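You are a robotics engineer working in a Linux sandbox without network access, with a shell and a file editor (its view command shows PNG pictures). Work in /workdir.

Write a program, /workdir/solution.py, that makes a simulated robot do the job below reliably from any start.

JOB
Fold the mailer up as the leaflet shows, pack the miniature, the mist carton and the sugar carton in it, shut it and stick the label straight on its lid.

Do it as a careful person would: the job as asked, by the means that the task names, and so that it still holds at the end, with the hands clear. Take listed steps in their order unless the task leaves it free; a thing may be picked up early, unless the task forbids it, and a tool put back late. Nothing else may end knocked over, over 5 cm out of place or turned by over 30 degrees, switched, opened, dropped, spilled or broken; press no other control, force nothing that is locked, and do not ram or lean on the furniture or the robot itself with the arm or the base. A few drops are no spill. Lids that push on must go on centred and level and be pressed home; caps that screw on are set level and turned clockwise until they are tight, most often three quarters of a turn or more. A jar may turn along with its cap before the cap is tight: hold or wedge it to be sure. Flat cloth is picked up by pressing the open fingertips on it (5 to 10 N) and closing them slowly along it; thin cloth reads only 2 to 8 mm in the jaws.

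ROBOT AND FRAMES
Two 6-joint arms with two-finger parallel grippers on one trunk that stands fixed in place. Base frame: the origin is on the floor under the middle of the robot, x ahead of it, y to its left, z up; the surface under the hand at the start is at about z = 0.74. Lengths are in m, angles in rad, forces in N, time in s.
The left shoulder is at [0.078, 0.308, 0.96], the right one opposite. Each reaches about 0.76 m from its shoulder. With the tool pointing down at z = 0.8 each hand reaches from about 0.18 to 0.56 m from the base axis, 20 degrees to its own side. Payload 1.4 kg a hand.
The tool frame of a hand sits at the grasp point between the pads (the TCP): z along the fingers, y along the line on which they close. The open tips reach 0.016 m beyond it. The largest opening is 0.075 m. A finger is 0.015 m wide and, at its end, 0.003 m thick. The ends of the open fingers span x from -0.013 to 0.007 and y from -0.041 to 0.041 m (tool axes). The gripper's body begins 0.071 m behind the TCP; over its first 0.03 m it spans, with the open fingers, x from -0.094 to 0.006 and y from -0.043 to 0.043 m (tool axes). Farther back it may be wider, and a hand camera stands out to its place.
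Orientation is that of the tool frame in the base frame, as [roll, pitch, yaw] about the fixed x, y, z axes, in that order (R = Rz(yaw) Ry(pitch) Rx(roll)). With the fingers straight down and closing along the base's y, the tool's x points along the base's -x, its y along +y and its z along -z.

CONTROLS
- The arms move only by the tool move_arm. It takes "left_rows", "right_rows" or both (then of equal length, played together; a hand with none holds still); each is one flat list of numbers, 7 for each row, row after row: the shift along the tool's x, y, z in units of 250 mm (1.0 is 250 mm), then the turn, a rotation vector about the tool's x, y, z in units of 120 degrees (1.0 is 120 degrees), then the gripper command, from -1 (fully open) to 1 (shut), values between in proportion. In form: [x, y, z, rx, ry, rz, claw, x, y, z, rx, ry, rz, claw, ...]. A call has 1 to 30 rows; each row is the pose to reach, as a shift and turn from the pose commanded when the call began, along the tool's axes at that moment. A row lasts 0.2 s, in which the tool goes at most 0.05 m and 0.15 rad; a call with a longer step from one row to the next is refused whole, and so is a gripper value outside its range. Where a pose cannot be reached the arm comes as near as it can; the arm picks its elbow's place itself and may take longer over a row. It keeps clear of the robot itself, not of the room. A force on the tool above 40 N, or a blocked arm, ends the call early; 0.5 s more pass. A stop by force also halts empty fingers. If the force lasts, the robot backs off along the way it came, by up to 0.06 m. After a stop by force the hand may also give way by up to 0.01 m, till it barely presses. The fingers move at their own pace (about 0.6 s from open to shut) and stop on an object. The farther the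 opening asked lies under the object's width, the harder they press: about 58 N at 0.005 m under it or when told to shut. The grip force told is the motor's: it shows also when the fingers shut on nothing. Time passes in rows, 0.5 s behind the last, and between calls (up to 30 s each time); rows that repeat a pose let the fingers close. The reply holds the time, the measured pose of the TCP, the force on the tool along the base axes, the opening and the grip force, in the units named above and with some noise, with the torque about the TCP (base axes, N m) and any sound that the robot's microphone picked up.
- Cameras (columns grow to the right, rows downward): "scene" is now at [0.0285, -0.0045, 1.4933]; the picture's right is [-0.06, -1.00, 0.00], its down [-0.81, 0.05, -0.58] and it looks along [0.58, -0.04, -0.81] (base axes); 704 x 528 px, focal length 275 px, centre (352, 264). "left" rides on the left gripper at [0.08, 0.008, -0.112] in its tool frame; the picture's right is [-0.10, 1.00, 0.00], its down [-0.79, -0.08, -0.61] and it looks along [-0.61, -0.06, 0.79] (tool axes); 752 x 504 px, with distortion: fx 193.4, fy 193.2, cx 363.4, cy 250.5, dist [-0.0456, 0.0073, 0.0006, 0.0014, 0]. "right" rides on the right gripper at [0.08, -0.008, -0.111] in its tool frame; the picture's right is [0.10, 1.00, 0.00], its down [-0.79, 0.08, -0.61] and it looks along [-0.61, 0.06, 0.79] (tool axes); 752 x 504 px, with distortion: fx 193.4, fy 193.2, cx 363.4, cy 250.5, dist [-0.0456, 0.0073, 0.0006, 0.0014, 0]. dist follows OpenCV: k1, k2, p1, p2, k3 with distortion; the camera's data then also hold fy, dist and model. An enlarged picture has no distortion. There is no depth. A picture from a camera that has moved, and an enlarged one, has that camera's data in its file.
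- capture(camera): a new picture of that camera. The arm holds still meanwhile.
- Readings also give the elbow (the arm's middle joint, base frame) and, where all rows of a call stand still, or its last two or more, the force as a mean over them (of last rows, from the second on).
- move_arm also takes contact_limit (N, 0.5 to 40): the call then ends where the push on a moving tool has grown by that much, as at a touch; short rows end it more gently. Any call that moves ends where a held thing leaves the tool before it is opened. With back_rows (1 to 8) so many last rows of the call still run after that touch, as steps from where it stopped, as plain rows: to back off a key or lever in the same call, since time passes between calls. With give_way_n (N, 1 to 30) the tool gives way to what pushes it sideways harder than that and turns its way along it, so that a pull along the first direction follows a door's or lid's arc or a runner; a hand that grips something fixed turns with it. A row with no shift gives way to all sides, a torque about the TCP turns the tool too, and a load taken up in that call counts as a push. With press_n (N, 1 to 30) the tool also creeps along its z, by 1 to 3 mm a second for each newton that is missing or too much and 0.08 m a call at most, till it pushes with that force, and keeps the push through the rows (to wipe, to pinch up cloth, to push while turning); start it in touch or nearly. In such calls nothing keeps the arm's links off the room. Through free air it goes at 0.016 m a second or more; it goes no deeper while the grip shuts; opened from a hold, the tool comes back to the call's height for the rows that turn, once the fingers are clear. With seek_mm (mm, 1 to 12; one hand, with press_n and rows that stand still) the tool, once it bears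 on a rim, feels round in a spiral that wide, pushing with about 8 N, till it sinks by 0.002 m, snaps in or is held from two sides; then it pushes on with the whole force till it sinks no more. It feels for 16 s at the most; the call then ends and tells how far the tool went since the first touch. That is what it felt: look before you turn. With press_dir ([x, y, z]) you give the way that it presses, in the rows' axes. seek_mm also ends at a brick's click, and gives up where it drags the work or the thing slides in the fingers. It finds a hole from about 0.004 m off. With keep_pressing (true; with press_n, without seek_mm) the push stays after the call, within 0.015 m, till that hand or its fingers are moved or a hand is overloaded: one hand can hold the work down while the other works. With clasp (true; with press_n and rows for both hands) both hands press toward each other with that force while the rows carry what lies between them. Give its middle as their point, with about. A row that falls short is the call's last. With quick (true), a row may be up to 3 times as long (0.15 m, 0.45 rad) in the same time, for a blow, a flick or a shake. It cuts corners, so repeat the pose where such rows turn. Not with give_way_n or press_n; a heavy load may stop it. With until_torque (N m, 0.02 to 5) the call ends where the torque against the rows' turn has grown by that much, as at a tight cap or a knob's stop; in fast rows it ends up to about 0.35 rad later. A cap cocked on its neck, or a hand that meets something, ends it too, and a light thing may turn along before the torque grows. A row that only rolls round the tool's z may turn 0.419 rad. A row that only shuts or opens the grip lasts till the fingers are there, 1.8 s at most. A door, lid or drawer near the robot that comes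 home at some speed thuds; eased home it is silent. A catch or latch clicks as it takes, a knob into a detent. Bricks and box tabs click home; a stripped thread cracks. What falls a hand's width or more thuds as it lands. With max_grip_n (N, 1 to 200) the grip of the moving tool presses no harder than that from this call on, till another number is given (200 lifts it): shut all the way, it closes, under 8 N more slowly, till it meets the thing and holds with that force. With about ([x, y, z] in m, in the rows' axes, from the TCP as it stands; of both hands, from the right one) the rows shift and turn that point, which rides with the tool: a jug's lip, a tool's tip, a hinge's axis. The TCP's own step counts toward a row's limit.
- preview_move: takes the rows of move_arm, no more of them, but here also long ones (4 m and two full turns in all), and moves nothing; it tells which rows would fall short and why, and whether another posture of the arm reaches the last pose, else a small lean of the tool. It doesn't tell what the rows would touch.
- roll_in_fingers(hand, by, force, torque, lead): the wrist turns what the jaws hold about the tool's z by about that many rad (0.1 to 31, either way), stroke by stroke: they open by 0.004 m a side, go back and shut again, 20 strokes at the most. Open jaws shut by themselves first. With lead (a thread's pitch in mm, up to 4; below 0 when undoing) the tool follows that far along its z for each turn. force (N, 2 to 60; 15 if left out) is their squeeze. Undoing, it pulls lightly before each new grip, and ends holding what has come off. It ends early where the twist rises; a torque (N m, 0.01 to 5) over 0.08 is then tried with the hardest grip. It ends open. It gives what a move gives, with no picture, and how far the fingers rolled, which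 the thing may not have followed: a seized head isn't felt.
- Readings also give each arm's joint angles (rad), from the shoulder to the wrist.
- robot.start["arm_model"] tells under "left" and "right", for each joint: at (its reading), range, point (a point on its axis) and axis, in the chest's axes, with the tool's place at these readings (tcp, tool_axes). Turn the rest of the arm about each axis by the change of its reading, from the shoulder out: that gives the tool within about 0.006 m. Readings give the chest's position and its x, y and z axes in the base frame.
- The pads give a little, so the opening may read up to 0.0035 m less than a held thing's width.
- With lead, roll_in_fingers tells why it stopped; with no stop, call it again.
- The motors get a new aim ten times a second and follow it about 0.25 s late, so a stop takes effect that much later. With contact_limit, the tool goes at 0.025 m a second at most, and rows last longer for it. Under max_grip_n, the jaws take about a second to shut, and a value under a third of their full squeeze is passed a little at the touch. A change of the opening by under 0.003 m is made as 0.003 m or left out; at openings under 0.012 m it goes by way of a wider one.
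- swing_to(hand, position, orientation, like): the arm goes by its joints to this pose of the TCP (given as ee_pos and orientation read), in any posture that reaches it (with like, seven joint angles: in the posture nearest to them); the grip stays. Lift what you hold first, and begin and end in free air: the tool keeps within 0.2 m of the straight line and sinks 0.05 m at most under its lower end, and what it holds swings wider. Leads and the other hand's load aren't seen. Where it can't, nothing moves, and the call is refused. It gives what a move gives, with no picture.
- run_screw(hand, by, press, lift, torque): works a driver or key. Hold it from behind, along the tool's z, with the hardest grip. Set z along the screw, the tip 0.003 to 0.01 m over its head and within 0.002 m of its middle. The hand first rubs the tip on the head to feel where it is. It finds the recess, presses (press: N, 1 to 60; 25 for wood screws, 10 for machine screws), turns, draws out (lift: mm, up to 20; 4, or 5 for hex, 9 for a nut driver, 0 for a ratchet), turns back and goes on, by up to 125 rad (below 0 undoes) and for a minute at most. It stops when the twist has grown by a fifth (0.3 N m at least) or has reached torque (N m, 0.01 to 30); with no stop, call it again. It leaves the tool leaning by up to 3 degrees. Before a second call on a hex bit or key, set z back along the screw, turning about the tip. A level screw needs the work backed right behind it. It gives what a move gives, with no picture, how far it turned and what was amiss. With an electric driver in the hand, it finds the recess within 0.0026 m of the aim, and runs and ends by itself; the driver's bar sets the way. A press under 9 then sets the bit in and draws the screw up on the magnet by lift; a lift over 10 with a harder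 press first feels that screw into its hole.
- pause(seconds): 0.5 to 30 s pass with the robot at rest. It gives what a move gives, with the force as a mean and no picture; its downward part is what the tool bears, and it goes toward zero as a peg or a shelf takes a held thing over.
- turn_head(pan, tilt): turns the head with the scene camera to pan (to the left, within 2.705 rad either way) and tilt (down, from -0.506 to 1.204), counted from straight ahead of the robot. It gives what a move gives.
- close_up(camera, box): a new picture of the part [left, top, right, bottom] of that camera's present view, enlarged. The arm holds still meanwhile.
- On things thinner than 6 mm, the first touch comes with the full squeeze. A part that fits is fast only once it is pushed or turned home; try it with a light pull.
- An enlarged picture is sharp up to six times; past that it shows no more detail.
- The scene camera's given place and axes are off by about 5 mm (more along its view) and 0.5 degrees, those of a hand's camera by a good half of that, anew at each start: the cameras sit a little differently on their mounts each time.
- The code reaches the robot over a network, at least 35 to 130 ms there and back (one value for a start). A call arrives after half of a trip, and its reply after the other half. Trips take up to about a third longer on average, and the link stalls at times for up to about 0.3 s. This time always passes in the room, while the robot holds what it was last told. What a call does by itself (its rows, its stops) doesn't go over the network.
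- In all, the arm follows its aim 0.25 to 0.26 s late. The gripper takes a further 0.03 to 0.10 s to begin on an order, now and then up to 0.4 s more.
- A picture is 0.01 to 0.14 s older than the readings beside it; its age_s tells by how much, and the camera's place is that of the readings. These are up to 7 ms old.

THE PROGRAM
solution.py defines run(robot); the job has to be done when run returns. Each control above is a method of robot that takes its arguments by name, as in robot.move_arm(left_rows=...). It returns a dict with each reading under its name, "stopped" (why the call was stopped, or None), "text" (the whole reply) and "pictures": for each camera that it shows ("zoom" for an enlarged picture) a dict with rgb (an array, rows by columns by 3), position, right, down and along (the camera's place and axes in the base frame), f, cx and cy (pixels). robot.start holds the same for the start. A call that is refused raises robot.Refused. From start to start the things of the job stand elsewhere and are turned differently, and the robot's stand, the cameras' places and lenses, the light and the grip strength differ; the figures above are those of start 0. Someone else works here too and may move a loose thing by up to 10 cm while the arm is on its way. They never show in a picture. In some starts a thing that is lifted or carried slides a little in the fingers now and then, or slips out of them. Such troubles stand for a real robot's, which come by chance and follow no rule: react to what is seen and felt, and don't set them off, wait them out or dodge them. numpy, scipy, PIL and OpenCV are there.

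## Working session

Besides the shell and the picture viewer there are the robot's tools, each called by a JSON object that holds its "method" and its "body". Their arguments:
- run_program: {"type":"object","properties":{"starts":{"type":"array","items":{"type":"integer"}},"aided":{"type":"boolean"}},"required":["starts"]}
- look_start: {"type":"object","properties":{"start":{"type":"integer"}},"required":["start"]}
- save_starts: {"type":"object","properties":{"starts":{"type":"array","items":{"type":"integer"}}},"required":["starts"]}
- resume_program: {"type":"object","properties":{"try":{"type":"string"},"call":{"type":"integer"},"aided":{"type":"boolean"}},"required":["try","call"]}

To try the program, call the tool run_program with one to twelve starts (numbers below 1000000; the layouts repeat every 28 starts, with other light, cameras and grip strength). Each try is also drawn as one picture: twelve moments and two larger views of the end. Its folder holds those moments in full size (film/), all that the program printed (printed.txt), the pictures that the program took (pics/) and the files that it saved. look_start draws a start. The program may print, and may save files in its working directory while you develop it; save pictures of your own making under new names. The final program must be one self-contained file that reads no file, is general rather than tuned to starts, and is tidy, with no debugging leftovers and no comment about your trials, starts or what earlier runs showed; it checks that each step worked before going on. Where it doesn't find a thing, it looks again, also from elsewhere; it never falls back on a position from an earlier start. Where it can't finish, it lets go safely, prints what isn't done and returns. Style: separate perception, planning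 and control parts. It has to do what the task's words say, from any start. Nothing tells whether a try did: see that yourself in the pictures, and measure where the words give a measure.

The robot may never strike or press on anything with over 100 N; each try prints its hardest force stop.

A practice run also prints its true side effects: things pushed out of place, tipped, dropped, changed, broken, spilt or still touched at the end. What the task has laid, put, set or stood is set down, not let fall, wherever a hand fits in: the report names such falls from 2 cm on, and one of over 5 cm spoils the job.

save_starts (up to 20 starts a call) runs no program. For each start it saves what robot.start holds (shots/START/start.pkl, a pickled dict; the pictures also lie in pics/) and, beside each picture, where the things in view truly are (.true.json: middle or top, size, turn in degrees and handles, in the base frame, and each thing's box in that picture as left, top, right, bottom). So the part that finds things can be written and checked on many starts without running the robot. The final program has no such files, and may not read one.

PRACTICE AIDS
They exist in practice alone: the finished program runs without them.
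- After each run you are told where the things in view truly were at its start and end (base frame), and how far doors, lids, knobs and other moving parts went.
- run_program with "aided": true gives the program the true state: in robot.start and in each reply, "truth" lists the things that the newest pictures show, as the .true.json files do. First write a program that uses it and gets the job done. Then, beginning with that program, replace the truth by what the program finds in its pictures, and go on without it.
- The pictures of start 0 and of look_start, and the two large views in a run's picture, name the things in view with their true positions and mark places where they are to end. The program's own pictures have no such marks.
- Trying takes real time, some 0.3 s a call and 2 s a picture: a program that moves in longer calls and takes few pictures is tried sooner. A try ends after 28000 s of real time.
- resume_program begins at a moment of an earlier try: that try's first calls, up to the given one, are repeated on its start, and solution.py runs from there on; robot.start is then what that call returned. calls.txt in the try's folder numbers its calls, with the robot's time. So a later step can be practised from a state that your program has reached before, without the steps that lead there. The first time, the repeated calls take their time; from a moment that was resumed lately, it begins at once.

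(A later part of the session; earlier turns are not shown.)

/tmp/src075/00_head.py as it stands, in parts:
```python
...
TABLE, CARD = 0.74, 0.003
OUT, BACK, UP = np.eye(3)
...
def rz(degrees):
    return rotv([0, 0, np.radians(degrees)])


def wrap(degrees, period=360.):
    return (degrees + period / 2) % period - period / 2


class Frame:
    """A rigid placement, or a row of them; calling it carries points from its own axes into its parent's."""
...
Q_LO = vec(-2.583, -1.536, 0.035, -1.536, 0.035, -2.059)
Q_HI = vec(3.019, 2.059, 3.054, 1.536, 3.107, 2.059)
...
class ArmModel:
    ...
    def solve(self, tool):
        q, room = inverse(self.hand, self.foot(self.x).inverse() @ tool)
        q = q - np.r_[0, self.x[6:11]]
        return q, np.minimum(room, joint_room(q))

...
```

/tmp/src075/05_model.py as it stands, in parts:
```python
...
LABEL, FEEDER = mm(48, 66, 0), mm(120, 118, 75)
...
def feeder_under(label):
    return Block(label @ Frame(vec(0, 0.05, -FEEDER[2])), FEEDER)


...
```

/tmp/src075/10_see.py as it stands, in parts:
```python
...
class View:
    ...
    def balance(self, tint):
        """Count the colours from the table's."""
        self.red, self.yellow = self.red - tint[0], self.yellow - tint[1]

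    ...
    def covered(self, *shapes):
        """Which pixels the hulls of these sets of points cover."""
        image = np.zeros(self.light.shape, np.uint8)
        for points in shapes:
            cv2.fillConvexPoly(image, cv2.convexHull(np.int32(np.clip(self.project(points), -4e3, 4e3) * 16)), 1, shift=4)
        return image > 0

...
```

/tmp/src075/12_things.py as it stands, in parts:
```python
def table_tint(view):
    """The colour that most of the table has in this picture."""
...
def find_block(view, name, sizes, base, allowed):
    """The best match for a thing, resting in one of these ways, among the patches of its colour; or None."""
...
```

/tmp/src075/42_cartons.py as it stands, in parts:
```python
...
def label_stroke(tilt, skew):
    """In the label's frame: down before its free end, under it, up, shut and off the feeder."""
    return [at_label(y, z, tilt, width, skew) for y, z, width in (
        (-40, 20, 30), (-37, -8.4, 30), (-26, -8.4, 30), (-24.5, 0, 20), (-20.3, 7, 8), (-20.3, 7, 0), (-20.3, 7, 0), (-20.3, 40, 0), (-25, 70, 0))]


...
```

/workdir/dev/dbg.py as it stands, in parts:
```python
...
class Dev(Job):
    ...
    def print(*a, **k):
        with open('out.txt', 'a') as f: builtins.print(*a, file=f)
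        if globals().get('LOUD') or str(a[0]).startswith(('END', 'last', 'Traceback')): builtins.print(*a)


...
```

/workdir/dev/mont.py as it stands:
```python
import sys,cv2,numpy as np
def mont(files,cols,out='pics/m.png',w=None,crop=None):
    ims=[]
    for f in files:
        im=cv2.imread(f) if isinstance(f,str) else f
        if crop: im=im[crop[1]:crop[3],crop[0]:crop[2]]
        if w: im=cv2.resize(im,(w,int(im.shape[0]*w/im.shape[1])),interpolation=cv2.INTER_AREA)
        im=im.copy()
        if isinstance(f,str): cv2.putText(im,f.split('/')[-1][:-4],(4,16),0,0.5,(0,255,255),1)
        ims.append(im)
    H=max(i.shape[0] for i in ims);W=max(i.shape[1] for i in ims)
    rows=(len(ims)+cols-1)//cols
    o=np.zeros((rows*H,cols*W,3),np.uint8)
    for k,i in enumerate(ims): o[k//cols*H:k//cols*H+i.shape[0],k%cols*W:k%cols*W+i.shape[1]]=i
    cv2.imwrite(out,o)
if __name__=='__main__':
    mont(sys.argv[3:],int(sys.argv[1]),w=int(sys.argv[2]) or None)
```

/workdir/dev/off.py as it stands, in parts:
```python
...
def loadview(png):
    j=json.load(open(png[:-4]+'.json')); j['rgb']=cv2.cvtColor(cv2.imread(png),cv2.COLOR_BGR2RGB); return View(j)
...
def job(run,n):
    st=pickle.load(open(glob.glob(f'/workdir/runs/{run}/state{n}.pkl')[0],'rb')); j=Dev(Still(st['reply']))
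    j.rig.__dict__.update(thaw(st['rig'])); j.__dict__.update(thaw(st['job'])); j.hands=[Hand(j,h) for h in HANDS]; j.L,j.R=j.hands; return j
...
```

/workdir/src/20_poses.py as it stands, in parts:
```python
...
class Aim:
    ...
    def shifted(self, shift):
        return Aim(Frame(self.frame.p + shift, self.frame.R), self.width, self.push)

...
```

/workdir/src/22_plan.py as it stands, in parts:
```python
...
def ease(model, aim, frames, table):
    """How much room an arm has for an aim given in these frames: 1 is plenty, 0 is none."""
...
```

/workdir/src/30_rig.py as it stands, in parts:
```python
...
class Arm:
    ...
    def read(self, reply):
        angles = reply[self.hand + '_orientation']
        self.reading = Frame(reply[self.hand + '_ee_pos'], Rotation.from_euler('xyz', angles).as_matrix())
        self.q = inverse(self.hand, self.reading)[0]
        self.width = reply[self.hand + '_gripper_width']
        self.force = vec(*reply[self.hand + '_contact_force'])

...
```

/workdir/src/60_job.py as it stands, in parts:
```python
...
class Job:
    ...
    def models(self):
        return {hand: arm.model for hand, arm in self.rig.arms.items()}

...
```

```bash
cd /workdir && cat src/12_things.py; ls runs/076_start39/pics
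```

```text
def table_tint(view):
    """The colour that most of the table has in this picture."""
    pixels = view.project(lattice((0.3, -0.5, TABLE), (0.7, 0.5, TABLE), 0.008))
    column, row = pixels[view.shows(pixels)].astype(int).T
    red, yellow, light = (image[row, column] for image in (view.red, view.yellow, view.light))
    usable = (light > 70) & ~view.glaring[row, column] & (yellow > 0.05)
    colours = np.c_[red, yellow][usable][::4]
    near = np.abs(colours[:, None] - colours).max(2) < 0.025
    crowded = near.sum(1) > 0.3 * near.sum(1).max()
    least_brown = colours.sum(1) < colours[crowded].sum(1).min() + 0.11
    return np.median(colours[crowded & least_brown], 0)


def colour_mask(view, name):
    if name == 'label':
        white = view.light * ((view.yellow < -0.06) & (view.red < 0.03))
        return white > np.maximum(95, 0.75 * cv2.dilate(white, np.ones((121, 121))))
    if name == 'mist carton':
        return (view.red < -0.15) & (view.yellow > -0.08) & (view.light > 35)
    reddish = (view.red - np.minimum(view.yellow, 0.22) > 0.09) & (view.red > 0.12) & (view.light > 25)
    blue = np.exp(-0.16 - view.yellow)
    hue = (1 - blue) / np.maximum(np.exp(0.07 + view.red) - blue, 1e-3)
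    return reddish & ((hue < 0.2) == (name == 'sugar carton'))


def fit_block(view, outline, size, base):
    """The block of that size, standing at that height, whose outline in the picture is most like this one."""
    outline = np.float32(outline)
    area = cv2.contourArea(outline)

    def mismatch(x):
        hull = cv2.convexHull(np.float32(view.project(Block(Frame([*x[:2] / 1000, base], rz(x[2])), size).corners)))
        common = cv2.intersectConvexConvex(hull, outline)[0]
        return 1 - common / (area + cv2.contourArea(hull) - common)

    middle, sides, turn = cv2.minAreaRect(np.float32(1000 * view.cast(outline, base + size[2] / 2)[:, :2]))
    start = vec(*middle, turn + 90 * (sides[0] < sides[1]) - 90 * (size[0] < size[1]))
    fit = minimize(mismatch, start, method='Nelder-Mead',
                   options={'initial_simplex': start + np.r_[np.zeros((1, 3)), 4 * np.eye(3)], 'xatol': 0.1, 'fatol': 1e-3})
    return 1 - fit.fun, Block(Frame([*fit.x[:2] / 1000, base], rz(fit.x[2])), size)


def find_block(view, name, sizes, base, allowed):
    """The best match for a thing, resting in one of these ways, among the patches of its colour; or None."""
    mask = colour_mask(view, name).astype(np.uint8)
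    mask = cv2.morphologyEx(cv2.morphologyEx(mask, cv2.MORPH_OPEN, np.ones((3, 3))), cv2.MORPH_CLOSE, np.ones((5, 5)))
    best = (0.72, None)
    for contour in cv2.findContours(mask, cv2.RETR_EXTERNAL, cv2.CHAIN_APPROX_SIMPLE)[0]:
        outline = cv2.convexHull(contour)[:, 0]
        ground = view.cast(outline, base)
        if 0.4 < cv2.contourArea(np.float32(ground[:, :2])) / (sizes[0][0] * sizes[0][1]) < 4 and allowed(ground.mean(0)):
            for k, size in enumerate(sizes):
                match, block = fit_block(view, outline, size, base)
                best = max(best, (match - 0.05 * (k > 0), block), key=lambda pair: pair[0])
    return best[1]


def find_carton(view, name, allowed):
    length, width, height = CARTONS[name]
    return find_block(view, name, [(length, width, height), (length, height, width), (width, height, length)], TABLE, allowed)


def find_label(view):
    """The label's frame on its feeder, y toward the end that lies on it; or None."""
    def light(points):
        return np.median(view.sample(view.light, view.project(points)))

    def on_dark(middle):
        return min(light(middle + mm(45 * cos(a), 45 * sin(a), 0)[None]) for a in range(0, 360, 45)) < 0.55 * light(middle[None])

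    block = find_block(view, 'label', [LABEL], TABLE + FEEDER[2], on_dark)
    if block is None:
        return None
    top = lattice(mm(-45, 45, 0), mm(45, 100, 0), 0.01)
    frame = min((block.frame, block.frame @ Frame(R=rz(180))), key=lambda f: light(f(top)))
    return frame if light(frame(top)) < 0.6 * light(frame.p[None]) else None


def find_table(view, blank, feeder):
    """How far the bare table reaches round the blank."""
    bare = (view.light > 60) & (view.yellow < 0.06) & (view.red < 0.04)
    bare &= np.where(view.glaring, view.yellow > -0.1, (view.yellow > -0.06) & (view.red > -0.04))
    on_it = view.covered(feeder.corners, *(Mailer(blank).outline(name) for name in PANELS))
    bare |= cv2.dilate(on_it.astype(np.uint8), np.ones((9, 9))) > 0
    xs = np.arange(0.1, 1.0, 0.005)
    bare, seen = view.rectified(bare.astype(np.uint8), Frame([0, 0, TABLE]), xs, Table.ACROSS)
    patches = cv2.connectedComponents(cv2.morphologyEx(bare & seen, cv2.MORPH_OPEN, np.ones((3, 3))))[1]
    top = binary_fill_holes(patches == patches[np.searchsorted(Table.ACROSS, blank.p[1]), np.searchsorted(xs, blank.p[0])])
    columns = top[:, xs < 0.5].sum(1) > 15
    front = np.median(xs[top[columns].argmax(1)])
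    behind = xs > 0.45
    far = grey_closing(xs[behind][np.argmin(np.c_[top[:, behind][:, :-1], np.zeros(len(top))], 1)], 25)
    return Table(front, Table.ACROSS[columns].max(), far, feeder)
000_left.json
000_left.png
000_right.json
000_right.png
000_scene.json
000_scene.png
004_scene.json
004_scene.png
005_zoom.json
005_zoom.png
006_zoom.json
006_zoom.png
007_zoom.json
007_zoom.png
008_zoom.json
008_zoom.png
009_zoom.json
009_zoom.png
010_zoom.json
010_zoom.png
011_zoom.json
011_zoom.png
012_zoom.json
012_zoom.png
013_zoom.json
013_zoom.png
```

```bash
cd /workdir && python3 -c "
import cv2,numpy as np
a=cv2.imread('runs/076_start39/pics/006_zoom.png');b=cv2.imread('runs/076_start39/pics/009_zoom.png')
print(a.shape,b.shape)
h=min(a.shape[0],b.shape[0]);cv2.imwrite('pics/m.png',np.hstack([a[:h],b[:h]]))"
```

```text
(528, 704, 3) (528, 704, 3)
```

View /workdir/pics/m.png

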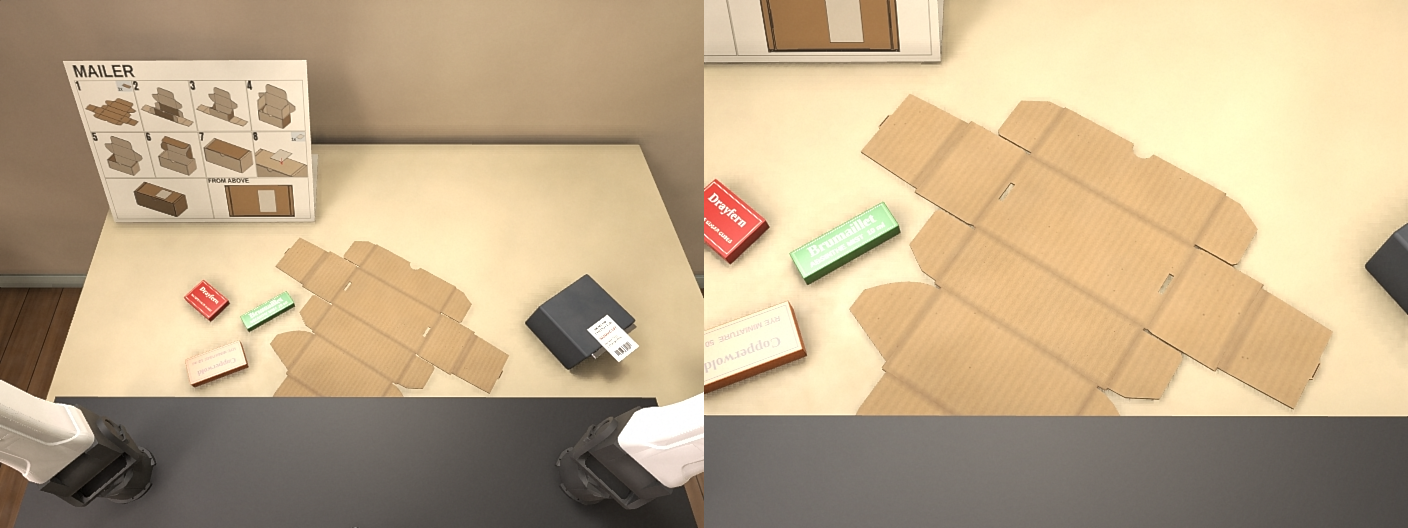

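```bash
cd /workdir && sed -n '1,/def label_stroke/p' src/42_cartons.py; sed -n '/^class View/,/^def /p' src/10_see.py
```

```text
# ----------------------------------------------------------------------------------------------
# Control: the cartons and the label
# ----------------------------------------------------------------------------------------------

CARTON_GRIP = 6.   # N
CARRY_HEIGHT = 45.


class Cargo(Block):
    """A carton in the jaws, in the tool's frame: which it is, how it lay and with what lean it was taken."""

    def __init__(self, name, source, lean):
        super().__init__(round_carton(source.size, lean, 0).frame.inverse(), source.size)
        self.name, self.source, self.lean = name, source, lean


def drag_carton(job, name):
    """Draw a carton with the fingertips to where the hand can take it."""
    carton, hand = job.cartons[name], job.hands[0].within(Frame())
    drag = choose_drag(job.obstacles('left', without=name), carton)
    if drag is None:
        raise Trouble(f'the {name} lies out of reach')
    touch, shift = drag
    hand.reach(touch.shifted(0.025 * UP))
    hand.go(touch, touch.pushing(-3 * UP), speed=0.04)
    hand.go(touch.shifted(shift).pushing(unit(shift) - 3 * UP), speed=0.03)
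    hand.lift_off()


def take_carton(job, name):
    """Pick a carton up with the left hand."""
    hand = job.hands[0]
    for _ in range(6):
        hand.park()
        carton = job.locate(name)
        grasp = choose_grasp(job.obstacles('left', without=name), carton)
        if grasp is None:
            drag_carton(job, name)
            continue
        frame, lean = grasp
        size, room, width = carton.size, jaw_room(carton.size), 1000 * carton.size[1]
        hand.within(frame).reach(round_carton(size, lean, room, 35))
        seen = job.locate_from_hand(name)
        job.note(f'take {name} lean {lean} ' + ('unseen' if seen is None else str(np.round(frame.inverse()(seen.frame.p) * 1000))))
        if seen is None or np.linalg.norm(seen.frame.p - frame.p) > 0.02:
            continue
        taker = hand.within(Frame(seen.frame.p, rz(frame.yaw + wrap(seen.frame.yaw - frame.yaw, 180))))
        taker.go(round_carton(size, lean, room, 18), speed=0.08)
        taker.settle()
        taker.go(round_carton(size, lean, room), speed=0.06)
        taker.go(round_carton(size, lean, width + 4), *[round_carton(size, lean, width - 16)] * 3, speed=0.06, max_grip_n=CARTON_GRIP)
        if hand.holds(width):
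            taker.go(round_carton(size, lean, width - 16, CARRY_HEIGHT - 10), speed=0.08)
        if hand.holds(width):
            job.held['left'] = Cargo(name, Block(taker.frame, size), lean)
            del job.cartons[name]
            return job.held['left']
        taker.go(taker.aim.opened(room), round_carton(size, lean, room, 35), speed=0.08)
    raise Trouble(f'the {name} cannot be picked up')


def set_down(hand, size, lean, base, room):
    """Lower the held carton onto what lies under it, and let go."""
    width = 1000 * size[1]
    hand.settle()
    if not hand.holds(width):
        raise Trouble('the carton has slipped out of the fingers')
    hand.go(round_carton(size, lean, width - 16, base + 3), speed=0.05)
    hand.go(round_carton(size, lean, room, base + 3), speed=0.05)
    hand.go(round_carton(size, lean, room, base + 4), max_grip_n=200)
    hand.job.held.clear()


def put_down(job, frame):
    hand, cargo = job.hands[0].within(frame), job.held['left']
    hand.reach(round_carton(cargo.size, cargo.lean, 1000 * cargo.size[1] - 16, CARRY_HEIGHT - 10))
    set_down(hand, cargo.size, cargo.lean, 0, jaw_room(cargo.size))
    job.cartons[cargo.name] = Block(frame, cargo.size)
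    hand.go(round_carton(cargo.size, cargo.lean, jaw_room(cargo.size), 35))
    hand.park()
    job.note(f'aside {cargo.name} {frame.p.round(3)} {frame.yaw:.0f}')


def put_aside(job, name, busy):
    cargo = take_carton(job, name)
    busy = np.vstack([busy, *(other.points for other in job.cartons.values())])
    spot = free_spot(job.obstacles('left', carrying=False), cargo.source, cargo.lean, busy)
    if spot is None:
        raise Trouble(f'there is no room for the {name}')
    put_down(job, spot)


def lay_in(hand, size, lean, base):
    """Carry the held carton over the left wall and lay it in the middle, at that height (mm)."""
    width = 1000 * size[1]
    over = round_carton(size, lean, width - 16, 82)
    hand.reach(round_carton(size, lean, width - 16, CARRY_HEIGHT).shifted(mm(185, -12, 0)))
    hand.go(over.shifted(mm(170, -12, 0)), over.shifted(mm(60, -6, 0)), over.shifted(mm(0, 2, 0)), speed=0.15)
    hand.job.note('over', hand)
    set_down(hand, size, lean, base, width + 6)
    hand.job.note('open', hand)
    out = round_carton(size, lean, width + 6, 85)
    hand.go(out, speed=0.08)
    hand.go(out.shifted(mm(60, -10, 0)), out.shifted(mm(150, -30, 20)), speed=0.15)


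LABEL_OUT = 54.5   # how far the held label stands out from the fingertips, mm


def label_stroke(tilt, skew):
class View:
    """A picture and the frame (right, down, along) of the camera that took it."""

    def __init__(self, picture):
        self.rgb = np.ascontiguousarray(picture['rgb'])
        axes = np.array([picture['right'], picture['down'], picture['along']], float).T
        self.frame = Frame(picture['position'], Rotation.from_matrix(axes).as_matrix())
        self.f = vec(picture['f'], picture.get('fy', picture['f']))
        self.centre = vec(picture['cx'], picture['cy'])
        self.dist = picture.get('dist')
        self.size = vec(self.rgb.shape[1], self.rgb.shape[0])
        smooth = cv2.GaussianBlur(self.rgb.astype(np.float32), (0, 0), 0.8) + 4
        self.log = np.log(smooth)
        self.light, self.glaring = smooth.mean(2), smooth.max(2) > 250
        self.red, self.yellow = self.log[..., 0] - self.log[..., 1], self.log[..., 1] - self.log[..., 2]
        self.brown = self.red + 0.3 * self.yellow

    def balance(self, tint):
        """Count the colours from the table's."""
        self.red, self.yellow = self.red - tint[0], self.yellow - tint[1]

    def project(self, points, frame=None):
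        frame = frame or self.frame
        d = (np.asarray(points) - frame.p) @ frame.R
        depth = np.maximum(d[..., 2], 1e-3)
        x, y = d[..., 0] / depth, d[..., 1] / depth
        if self.dist is not None:
            k1, k2, p1, p2, _ = self.dist
            r2 = np.minimum(x * x + y * y, 9.)
            s = 1 + k1 * r2 + k2 * r2 * r2
            x, y = x * s + 2 * p1 * x * y + p2 * (r2 + 2 * x * x), y * s + p1 * (r2 + 2 * y * y) + 2 * p2 * x * y
        return np.stack([x, y], -1) * self.f + self.centre

    def cast(self, pixels, z):
        """Where the rays through pixels meet a level plane."""
        matrix = vec((self.f[0], 0, self.centre[0]), (0, self.f[1], self.centre[1]), (0, 0, 1))
        rays = cv2.undistortPoints(np.reshape(pixels, (-1, 1, 2)).astype(float), matrix, np.zeros(5) if self.dist is None else np.array(self.dist))
        rays = np.c_[rays[:, 0], np.ones(len(rays))] @ self.frame.R.T
        return self.frame.p + rays * (z - self.frame.p[2]) / np.minimum(rays[:, 2:], -0.05)

    def covered(self, *shapes):
        """Which pixels the hulls of these sets of points cover."""
        image = np.zeros(self.light.shape, np.uint8)
        for points in shapes:
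            cv2.fillConvexPoly(image, cv2.convexHull(np.int32(np.clip(self.project(points), -4e3, 4e3) * 16)), 1, shift=4)
        return image > 0

    def shows(self, pixels, border=5):
        return np.all((pixels > border) & (pixels < self.size - border), -1)

    def sample(self, image, pixels):
        return map_coordinates(image, [pixels[..., 1], pixels[..., 0]], order=1, mode='nearest')

    def rectified(self, image, plane, xs, ys):
        """The image as it lies on a plane's x-y grid (rows follow ys), and where the picture covers it."""
        grid = np.stack([*np.meshgrid(xs, ys), np.zeros((len(ys), len(xs)))], -1)
        pixels = self.project(plane(grid)).astype(np.float32)
        return cv2.remap(image, pixels[..., 0], pixels[..., 1], cv2.INTER_LINEAR), self.shows(pixels, 1)


class Edges:
    """Places in a picture where the card ends, searched for across the expected outline."""

    def __init__(self, view, frame, points, normals, reach):
        pixels = view.project(points, frame)
        tangent = view.project(points + 1e-4 * np.cross([0, 0, 1], normals), frame) - pixels
        across = tangent[:, ::-1] * [1, -1] / np.maximum(np.linalg.norm(tangent, axis=1), 1e-9)[:, None]
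        across *= np.sign(np.sum(across * (view.project(points + 1e-4 * normals, frame) - pixels), 1))[:, None]
        steps = np.arange(-reach - 2, reach + 2.1, 0.5)
        probes = pixels[:, None] + steps[None, :, None] * across[:, None]
        brown, light = view.sample(view.brown, probes), view.sample(view.light, probes)
        drop = sum(brown[:, k:k - 8] - brown[:, 8 - k:len(steps) - k] for k in range(3)) / 3
        drop[(light[:, :-8] < 50) | (light[:, 8:] < 60)] = 0
        ahead = (points - frame.p) @ frame.R[:, 2] > 0.35 * np.linalg.norm(points - frame.p, axis=1)
        self.keep = ahead & view.shows(pixels) & (drop.max(1) > 0.05)
        self.view, self.points, self.across = view, points[self.keep], across[self.keep]
        self.found = (pixels + steps[4:-4][drop.argmax(1)][:, None] * across)[self.keep]

    def misfit(self, frame):
        return np.sum((self.view.project(self.points, frame) - self.found) * self.across, 1)


def blank_edges(view, frame, blank, reach):
```

```bash
cd /workdir && grep -c hold_by_side src/40_fold.py && ls runs | tail -3
cat > /tmp/a.py <<'E'
exec(open('/workdir/dev/off.py').read())
j=job('076_start10',992); m=j.models['right']
print(j.label.p,j.label.yaw,j.tilt,j.skew)
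for tilt,skew in product((40,33,26,20),(33,22,11,0,-11,-22)):
    S=label_stroke(tilt,skew); S=[S[0].shifted(0.025*UP)]+S
    print(tilt,skew,[round(float(ease(m,a,j.label,None)),1) for a in S], m.solve(j.label@S[2].frame)[0].round(2))
a=label_stroke(j.tilt,j.skew)
print([ (j.label@x.frame).p.round(3) for x in a[:2]])
print(Q_LO,Q_HI)
E
python3 /tmp/a.py; sed -n '/^def inverse/,/^def levers/p' src/00_head.py
```

```text
2
076_start43
076_start7
076_start8
[ 0.6113 -0.4513  0.815 ] 62.14529304774477 26 0
40 33 [-10.3, -10.2, -10.1, -9.6, -9.7, -9.7, -9.9, -9.9, -9.9, -10.2] [-0.11  1.56  0.24  2.14  1.88 -1.28]
40 22 [-10.5, -10.4, -10.2, -9.7, -9.8, -9.8, -10.0, -10.0, -10.1, -10.4] [-0.15  1.53  0.24  2.11  1.73 -1.33]
40 11 [-10.5, -10.4, -10.2, -9.7, -9.8, -9.8, -10.0, -10.0, -10.1, -10.5] [-0.2   1.51  0.24  2.08  1.58 -1.37]
40 0 [-10.4, -10.3, -10.0, -9.6, -9.7, -9.7, -9.8, -9.8, -10.0, -10.4] [-0.25  1.5   0.24  2.06  1.42 -1.4 ]
40 -11 [-10.2, -10.1, -9.8, -9.3, -9.4, -9.5, -9.6, -9.6, -9.8, -10.2] [-0.3   1.49  0.24  2.05  1.26 -1.43]
40 -22 [-9.9, -9.7, -9.5, -9.0, -9.1, -9.1, -9.3, -9.3, -9.4, -9.8] [-0.35  1.49  0.24  2.03  1.1  -1.46]
33 33 [-9.5, -9.5, -9.3, -8.8, -8.9, -9.0, -9.1, -9.1, -9.2, -9.5] [-0.1   1.55  0.24  2.06  1.91 -1.25]
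33 22 [-9.6, -9.5, -9.3, -8.8, -8.9, -9.0, -9.1, -9.1, -9.2, -9.6] [-0.15  1.51  0.24  2.02  1.76 -1.3 ]
33 11 [-9.6, -9.4, -9.2, -8.7, -8.8, -8.9, -9.0, -9.0, -9.2, -9.6] [-0.19  1.49  0.24  1.99  1.6  -1.34]
33 0 [-9.4, -9.2, -9.0, -8.5, -8.6, -8.7, -8.8, -8.8, -9.0, -9.4] [-0.24  1.47  0.24  1.97  1.44 -1.38]
33 -11 [-9.2, -9.0, -8.7, -8.2, -8.4, -8.4, -8.6, -8.6, -8.8, -9.2] [-0.29  1.46  0.24  1.95  1.28 -1.41]
33 -22 [-8.8, -8.6, -8.3, -7.9, -8.0, -8.1, -8.2, -8.2, -8.4, -8.9] [-0.34  1.46  0.24  1.93  1.12 -1.45]
26 33 [-8.7, -8.6, -8.4, -8.0, -8.1, -8.2, -8.3, -8.3, -8.4, -8.8] [-0.09  1.53  0.24  1.97  1.94 -1.21]
26 22 [-8.7, -8.5, -8.3, -7.8, -8.0, -8.0, -8.2, -8.2, -8.3, -8.7] [-0.14  1.49  0.24  1.93  1.78 -1.27]
26 11 [-8.5, -8.4, -8.1, -7.6, -7.8, -7.8, -8.0, -8.0, -8.2, -8.6] [-0.18  1.47  0.24  1.9   1.62 -1.31]
26 0 [-8.3, -8.1, -7.8, -7.3, -7.5, -7.6, -7.7, -7.7, -8.0, -8.4] [-0.23  1.45  0.24  1.87  1.46 -1.36]
26 -11 [-8.0, -7.8, -7.5, -7.0, -7.2, -7.3, -7.4, -7.4, -7.7, -8.1] [-0.29  1.44  0.24  1.85  1.3  -1.4 ]
26 -22 [-7.7, -7.5, -7.1, -6.7, -6.8, -6.9, -7.1, -7.1, -7.3, -7.8] [-0.34  1.44  0.24  1.83  1.13 -1.44]
20 33 [-8.0, -7.9, -7.7, -7.2, -7.4, -7.5, -7.6, -7.6, -7.7, -8.1] [-0.09  1.52  0.24  1.9   1.97 -1.18]
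20 22 [-7.8, -7.7, -7.4, -7.0, -7.1, -7.2, -7.3, -7.3, -7.5, -8.0] [-0.13  1.48  0.24  1.85  1.81 -1.24]
20 11 [-7.6, -7.4, -7.1, -6.6, -6.8, -6.9, -7.1, -7.1, -7.3, -7.8] [-0.18  1.45  0.24  1.81  1.65 -1.29]
20 0 [-7.3, -7.1, -6.8, -6.3, -6.5, -6.6, -6.7, -6.7, -7.0, -7.5] [-0.23  1.43  0.24  1.78  1.48 -1.34]
20 -11 [-7.0, -6.8, -6.4, -6.0, -6.1, -6.2, -6.4, -6.4, -6.7, -7.2] [-0.28  1.42  0.24  1.76  1.31 -1.39]
20 -22 [-6.6, -6.4, -6.1, -5.6, -5.8, -5.9, -6.0, -6.0, -6.3, -6.8] [-0.34  1.42  0.24  1.74  1.14 -1.43]
[array([ 0.641, -0.467,  0.856]), array([ 0.638, -0.466,  0.828])]
[-2.583 -1.536  0.035 -1.536  0.035 -2.059] [3.019 2.059 3.054 1.536 3.107 2.059]
def inverse(hand, tool):
    """Joint angles for a tool frame and the least room to a joint's end (negative: out of reach)."""
    s = SIDE[hand]
    x, y, z = (tool.p - tool.R @ WRIST_TO_TCP - shoulder(hand)).T
    yaw = np.arctan2(y, x)
    rows = tool.R.T.swapaxes(0, 1)
    ahead, aside = np.cos(yaw) * rows[0] + np.sin(yaw) * rows[1], np.cos(yaw) * rows[1] - np.sin(yaw) * rows[0]
    pitch = np.arctan2(ahead[2], rows[2][2]) % (2 * np.pi)
    r, z = np.hypot(x, y) - 0.02 - WRIST * np.sin(pitch), z - WRIST * np.cos(pitch)
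    c = (r * r + z * z - UPPER_ARM ** 2 - FOREARM ** 2) / (2 * UPPER_ARM * FOREARM)
    bend = np.arccos(np.clip(c, -1, 1))
    lift = np.arctan2(r, z) - np.arctan2(FOREARM * np.sin(bend), UPPER_ARM + FOREARM * np.cos(bend))
    elbow = bend + FOREARM_BEND
    q = vec(-s * yaw, lift, elbow, pitch - lift - elbow, np.pi / 2 + s * np.arcsin(np.clip(aside[2], -1, 1)),
            -s * np.arctan2(aside[0], aside[1])).T
    return q, np.minimum(joint_room(q), (UPPER_ARM + FOREARM - np.hypot(r, z)) / 0.15)


def levers(hand, q):
```

```bash
cd /workdir && python3 -c "
import cv2,numpy as np
a=cv2.imread('runs/076_start10/pics/006_zoom.png');b=cv2.imread('runs/076_start10/pics/007_zoom.png')
h=min(a.shape[0],b.shape[0]);cv2.imwrite('pics/m.png',np.hstack([a[:h],b[:h]]))"; ls runs/076_start10/pics | head -30
```

```text
000_left.json
000_left.png
000_right.json
000_right.png
000_scene.json
000_scene.png
004_scene.json
004_scene.png
005_zoom.json
005_zoom.png
006_zoom.json
006_zoom.png
007_zoom.json
007_zoom.png
008_zoom.json
008_zoom.png
009_zoom.json
009_zoom.png
010_zoom.json
010_zoom.png
011_zoom.json
011_zoom.png
012_zoom.json
012_zoom.png
016_left.json
016_left.png
019_left.json
019_left.png
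023_left.json
023_left.png
```

View /workdir/pics/m.png

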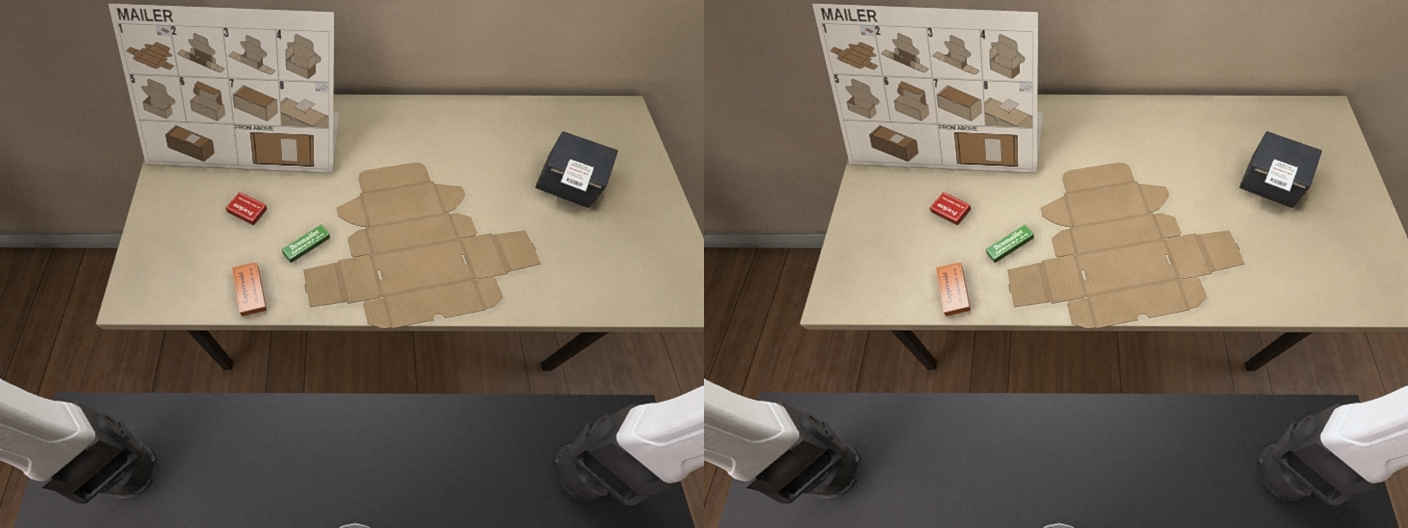

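```bash
cd /workdir
cat > /tmp/a.py <<'E'
exec(open('/workdir/dev/off.py').read())
for d in sorted(glob.glob('/workdir/runs/07[456]_start*')):
    fs=sorted(glob.glob(d+'/pics/00[6-9]_zoom.png'))
    if not fs: continue
    tint=table_tint(loadview(fs[0])); out=''
    for f in fs[:3]:
        v=loadview(f); v.balance(tint)
        b=find_block(v,'label',[LABEL],TABLE+FEEDER[2],lambda m:m[1]<-0.2)
        if b is None: out+=' -'; continue
        F=b.frame if abs(wrap(b.frame.yaw+90))<90 else b.frame@Frame(R=rz(180))
        s=[np.mean(v.yellow[v.covered(feeder_under(G).corners)]<-0.08) for G in (F,F@Frame(R=rz(180)))]
        out+=f' [{F.yaw:.0f} {s[0]:.2f} {s[1]:.2f}]'
    print(d[14:],out)
E
python3 /tmp/a.py
```

```text
074_start0  [-84 0.81 0.23] [-84 0.87 0.27] -
074_start11  [-55 0.87 0.29] [-56 0.92 0.24] -
074_start12  [-67 0.87 0.17] [-67 0.91 0.19] -
074_start17  [-82 0.83 0.19] [-81 0.87 0.21] -
074_start3  [-103 0.84 0.25] [-103 0.88 0.30] -
074_start7  [-61 0.84 0.16] [-62 0.88 0.17] -
074_start8  [-76 0.80 0.19] [-77 0.83 0.21] -
074_start9  [-68 0.78 0.16] [-69 0.81 0.16] -
075_start0  [-84 0.81 0.23] [-84 0.82 0.24] [-84 0.87 0.27]
075_start1  [-65 0.85 0.17] [-65 0.85 0.17] [-65 0.89 0.18]
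075_start10  [-118 0.79 0.34] [-118 0.80 0.34] [-118 0.87 0.41]
075_start13  [-94 0.81 0.23] [-94 0.81 0.23] [-94 0.87 0.28]
075_start14  [-62 0.82 0.16] [-62 0.83 0.16] [-63 0.86 0.16]
075_start17  [-82 0.82 0.19] [-81 0.83 0.19] [-81 0.87 0.21]
075_start2  [-82 0.78 0.21] [-84 0.78 0.21] [-84 0.81 0.24]
075_start4  [-90 0.83 0.27] [-90 0.83 0.27] [-90 0.86 0.32]
075_start7  [-62 0.84 0.16] [-61 0.85 0.16] [-62 0.88 0.17]
075_start8  [-77 0.79 0.19] [-77 0.80 0.19] [-77 0.83 0.21]
076_start10  [-118 0.80 0.34] [-118 0.80 0.34] [-118 0.87 0.41]
076_start17  [-82 0.83 0.19] [-82 0.83 0.20] [-81 0.87 0.21]
076_start2  [-84 0.77 0.21] [-83 0.78 0.21] [-84 0.81 0.24]
076_start31  [-103 0.80 0.24] [-103 0.80 0.24] [-103 0.86 0.29]
076_start33  [-101 0.82 0.25] [-101 0.82 0.25] [-101 0.87 0.30]
076_start34  [-105 0.83 0.24] [-105 0.83 0.24] [-105 0.86 0.28]
076_start37  [-69 0.77 0.17] [-69 0.77 0.17] [-68 0.80 0.17]
076_start39  [-57 0.87 0.30] [-56 0.87 0.29] [-56 0.90 0.24]
076_start40  [-67 0.86 0.17] [-67 0.86 0.17] [-67 0.91 0.19]
076_start43  [-93 0.82 0.23] [-92 0.83 0.23] [-93 0.87 0.26]
076_start7  [-62 0.84 0.16] [-61 0.85 0.16] [-62 0.88 0.17]
076_start8  [-78 0.78 0.18] [-77 0.79 0.19] [-77 0.83 0.21]
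```

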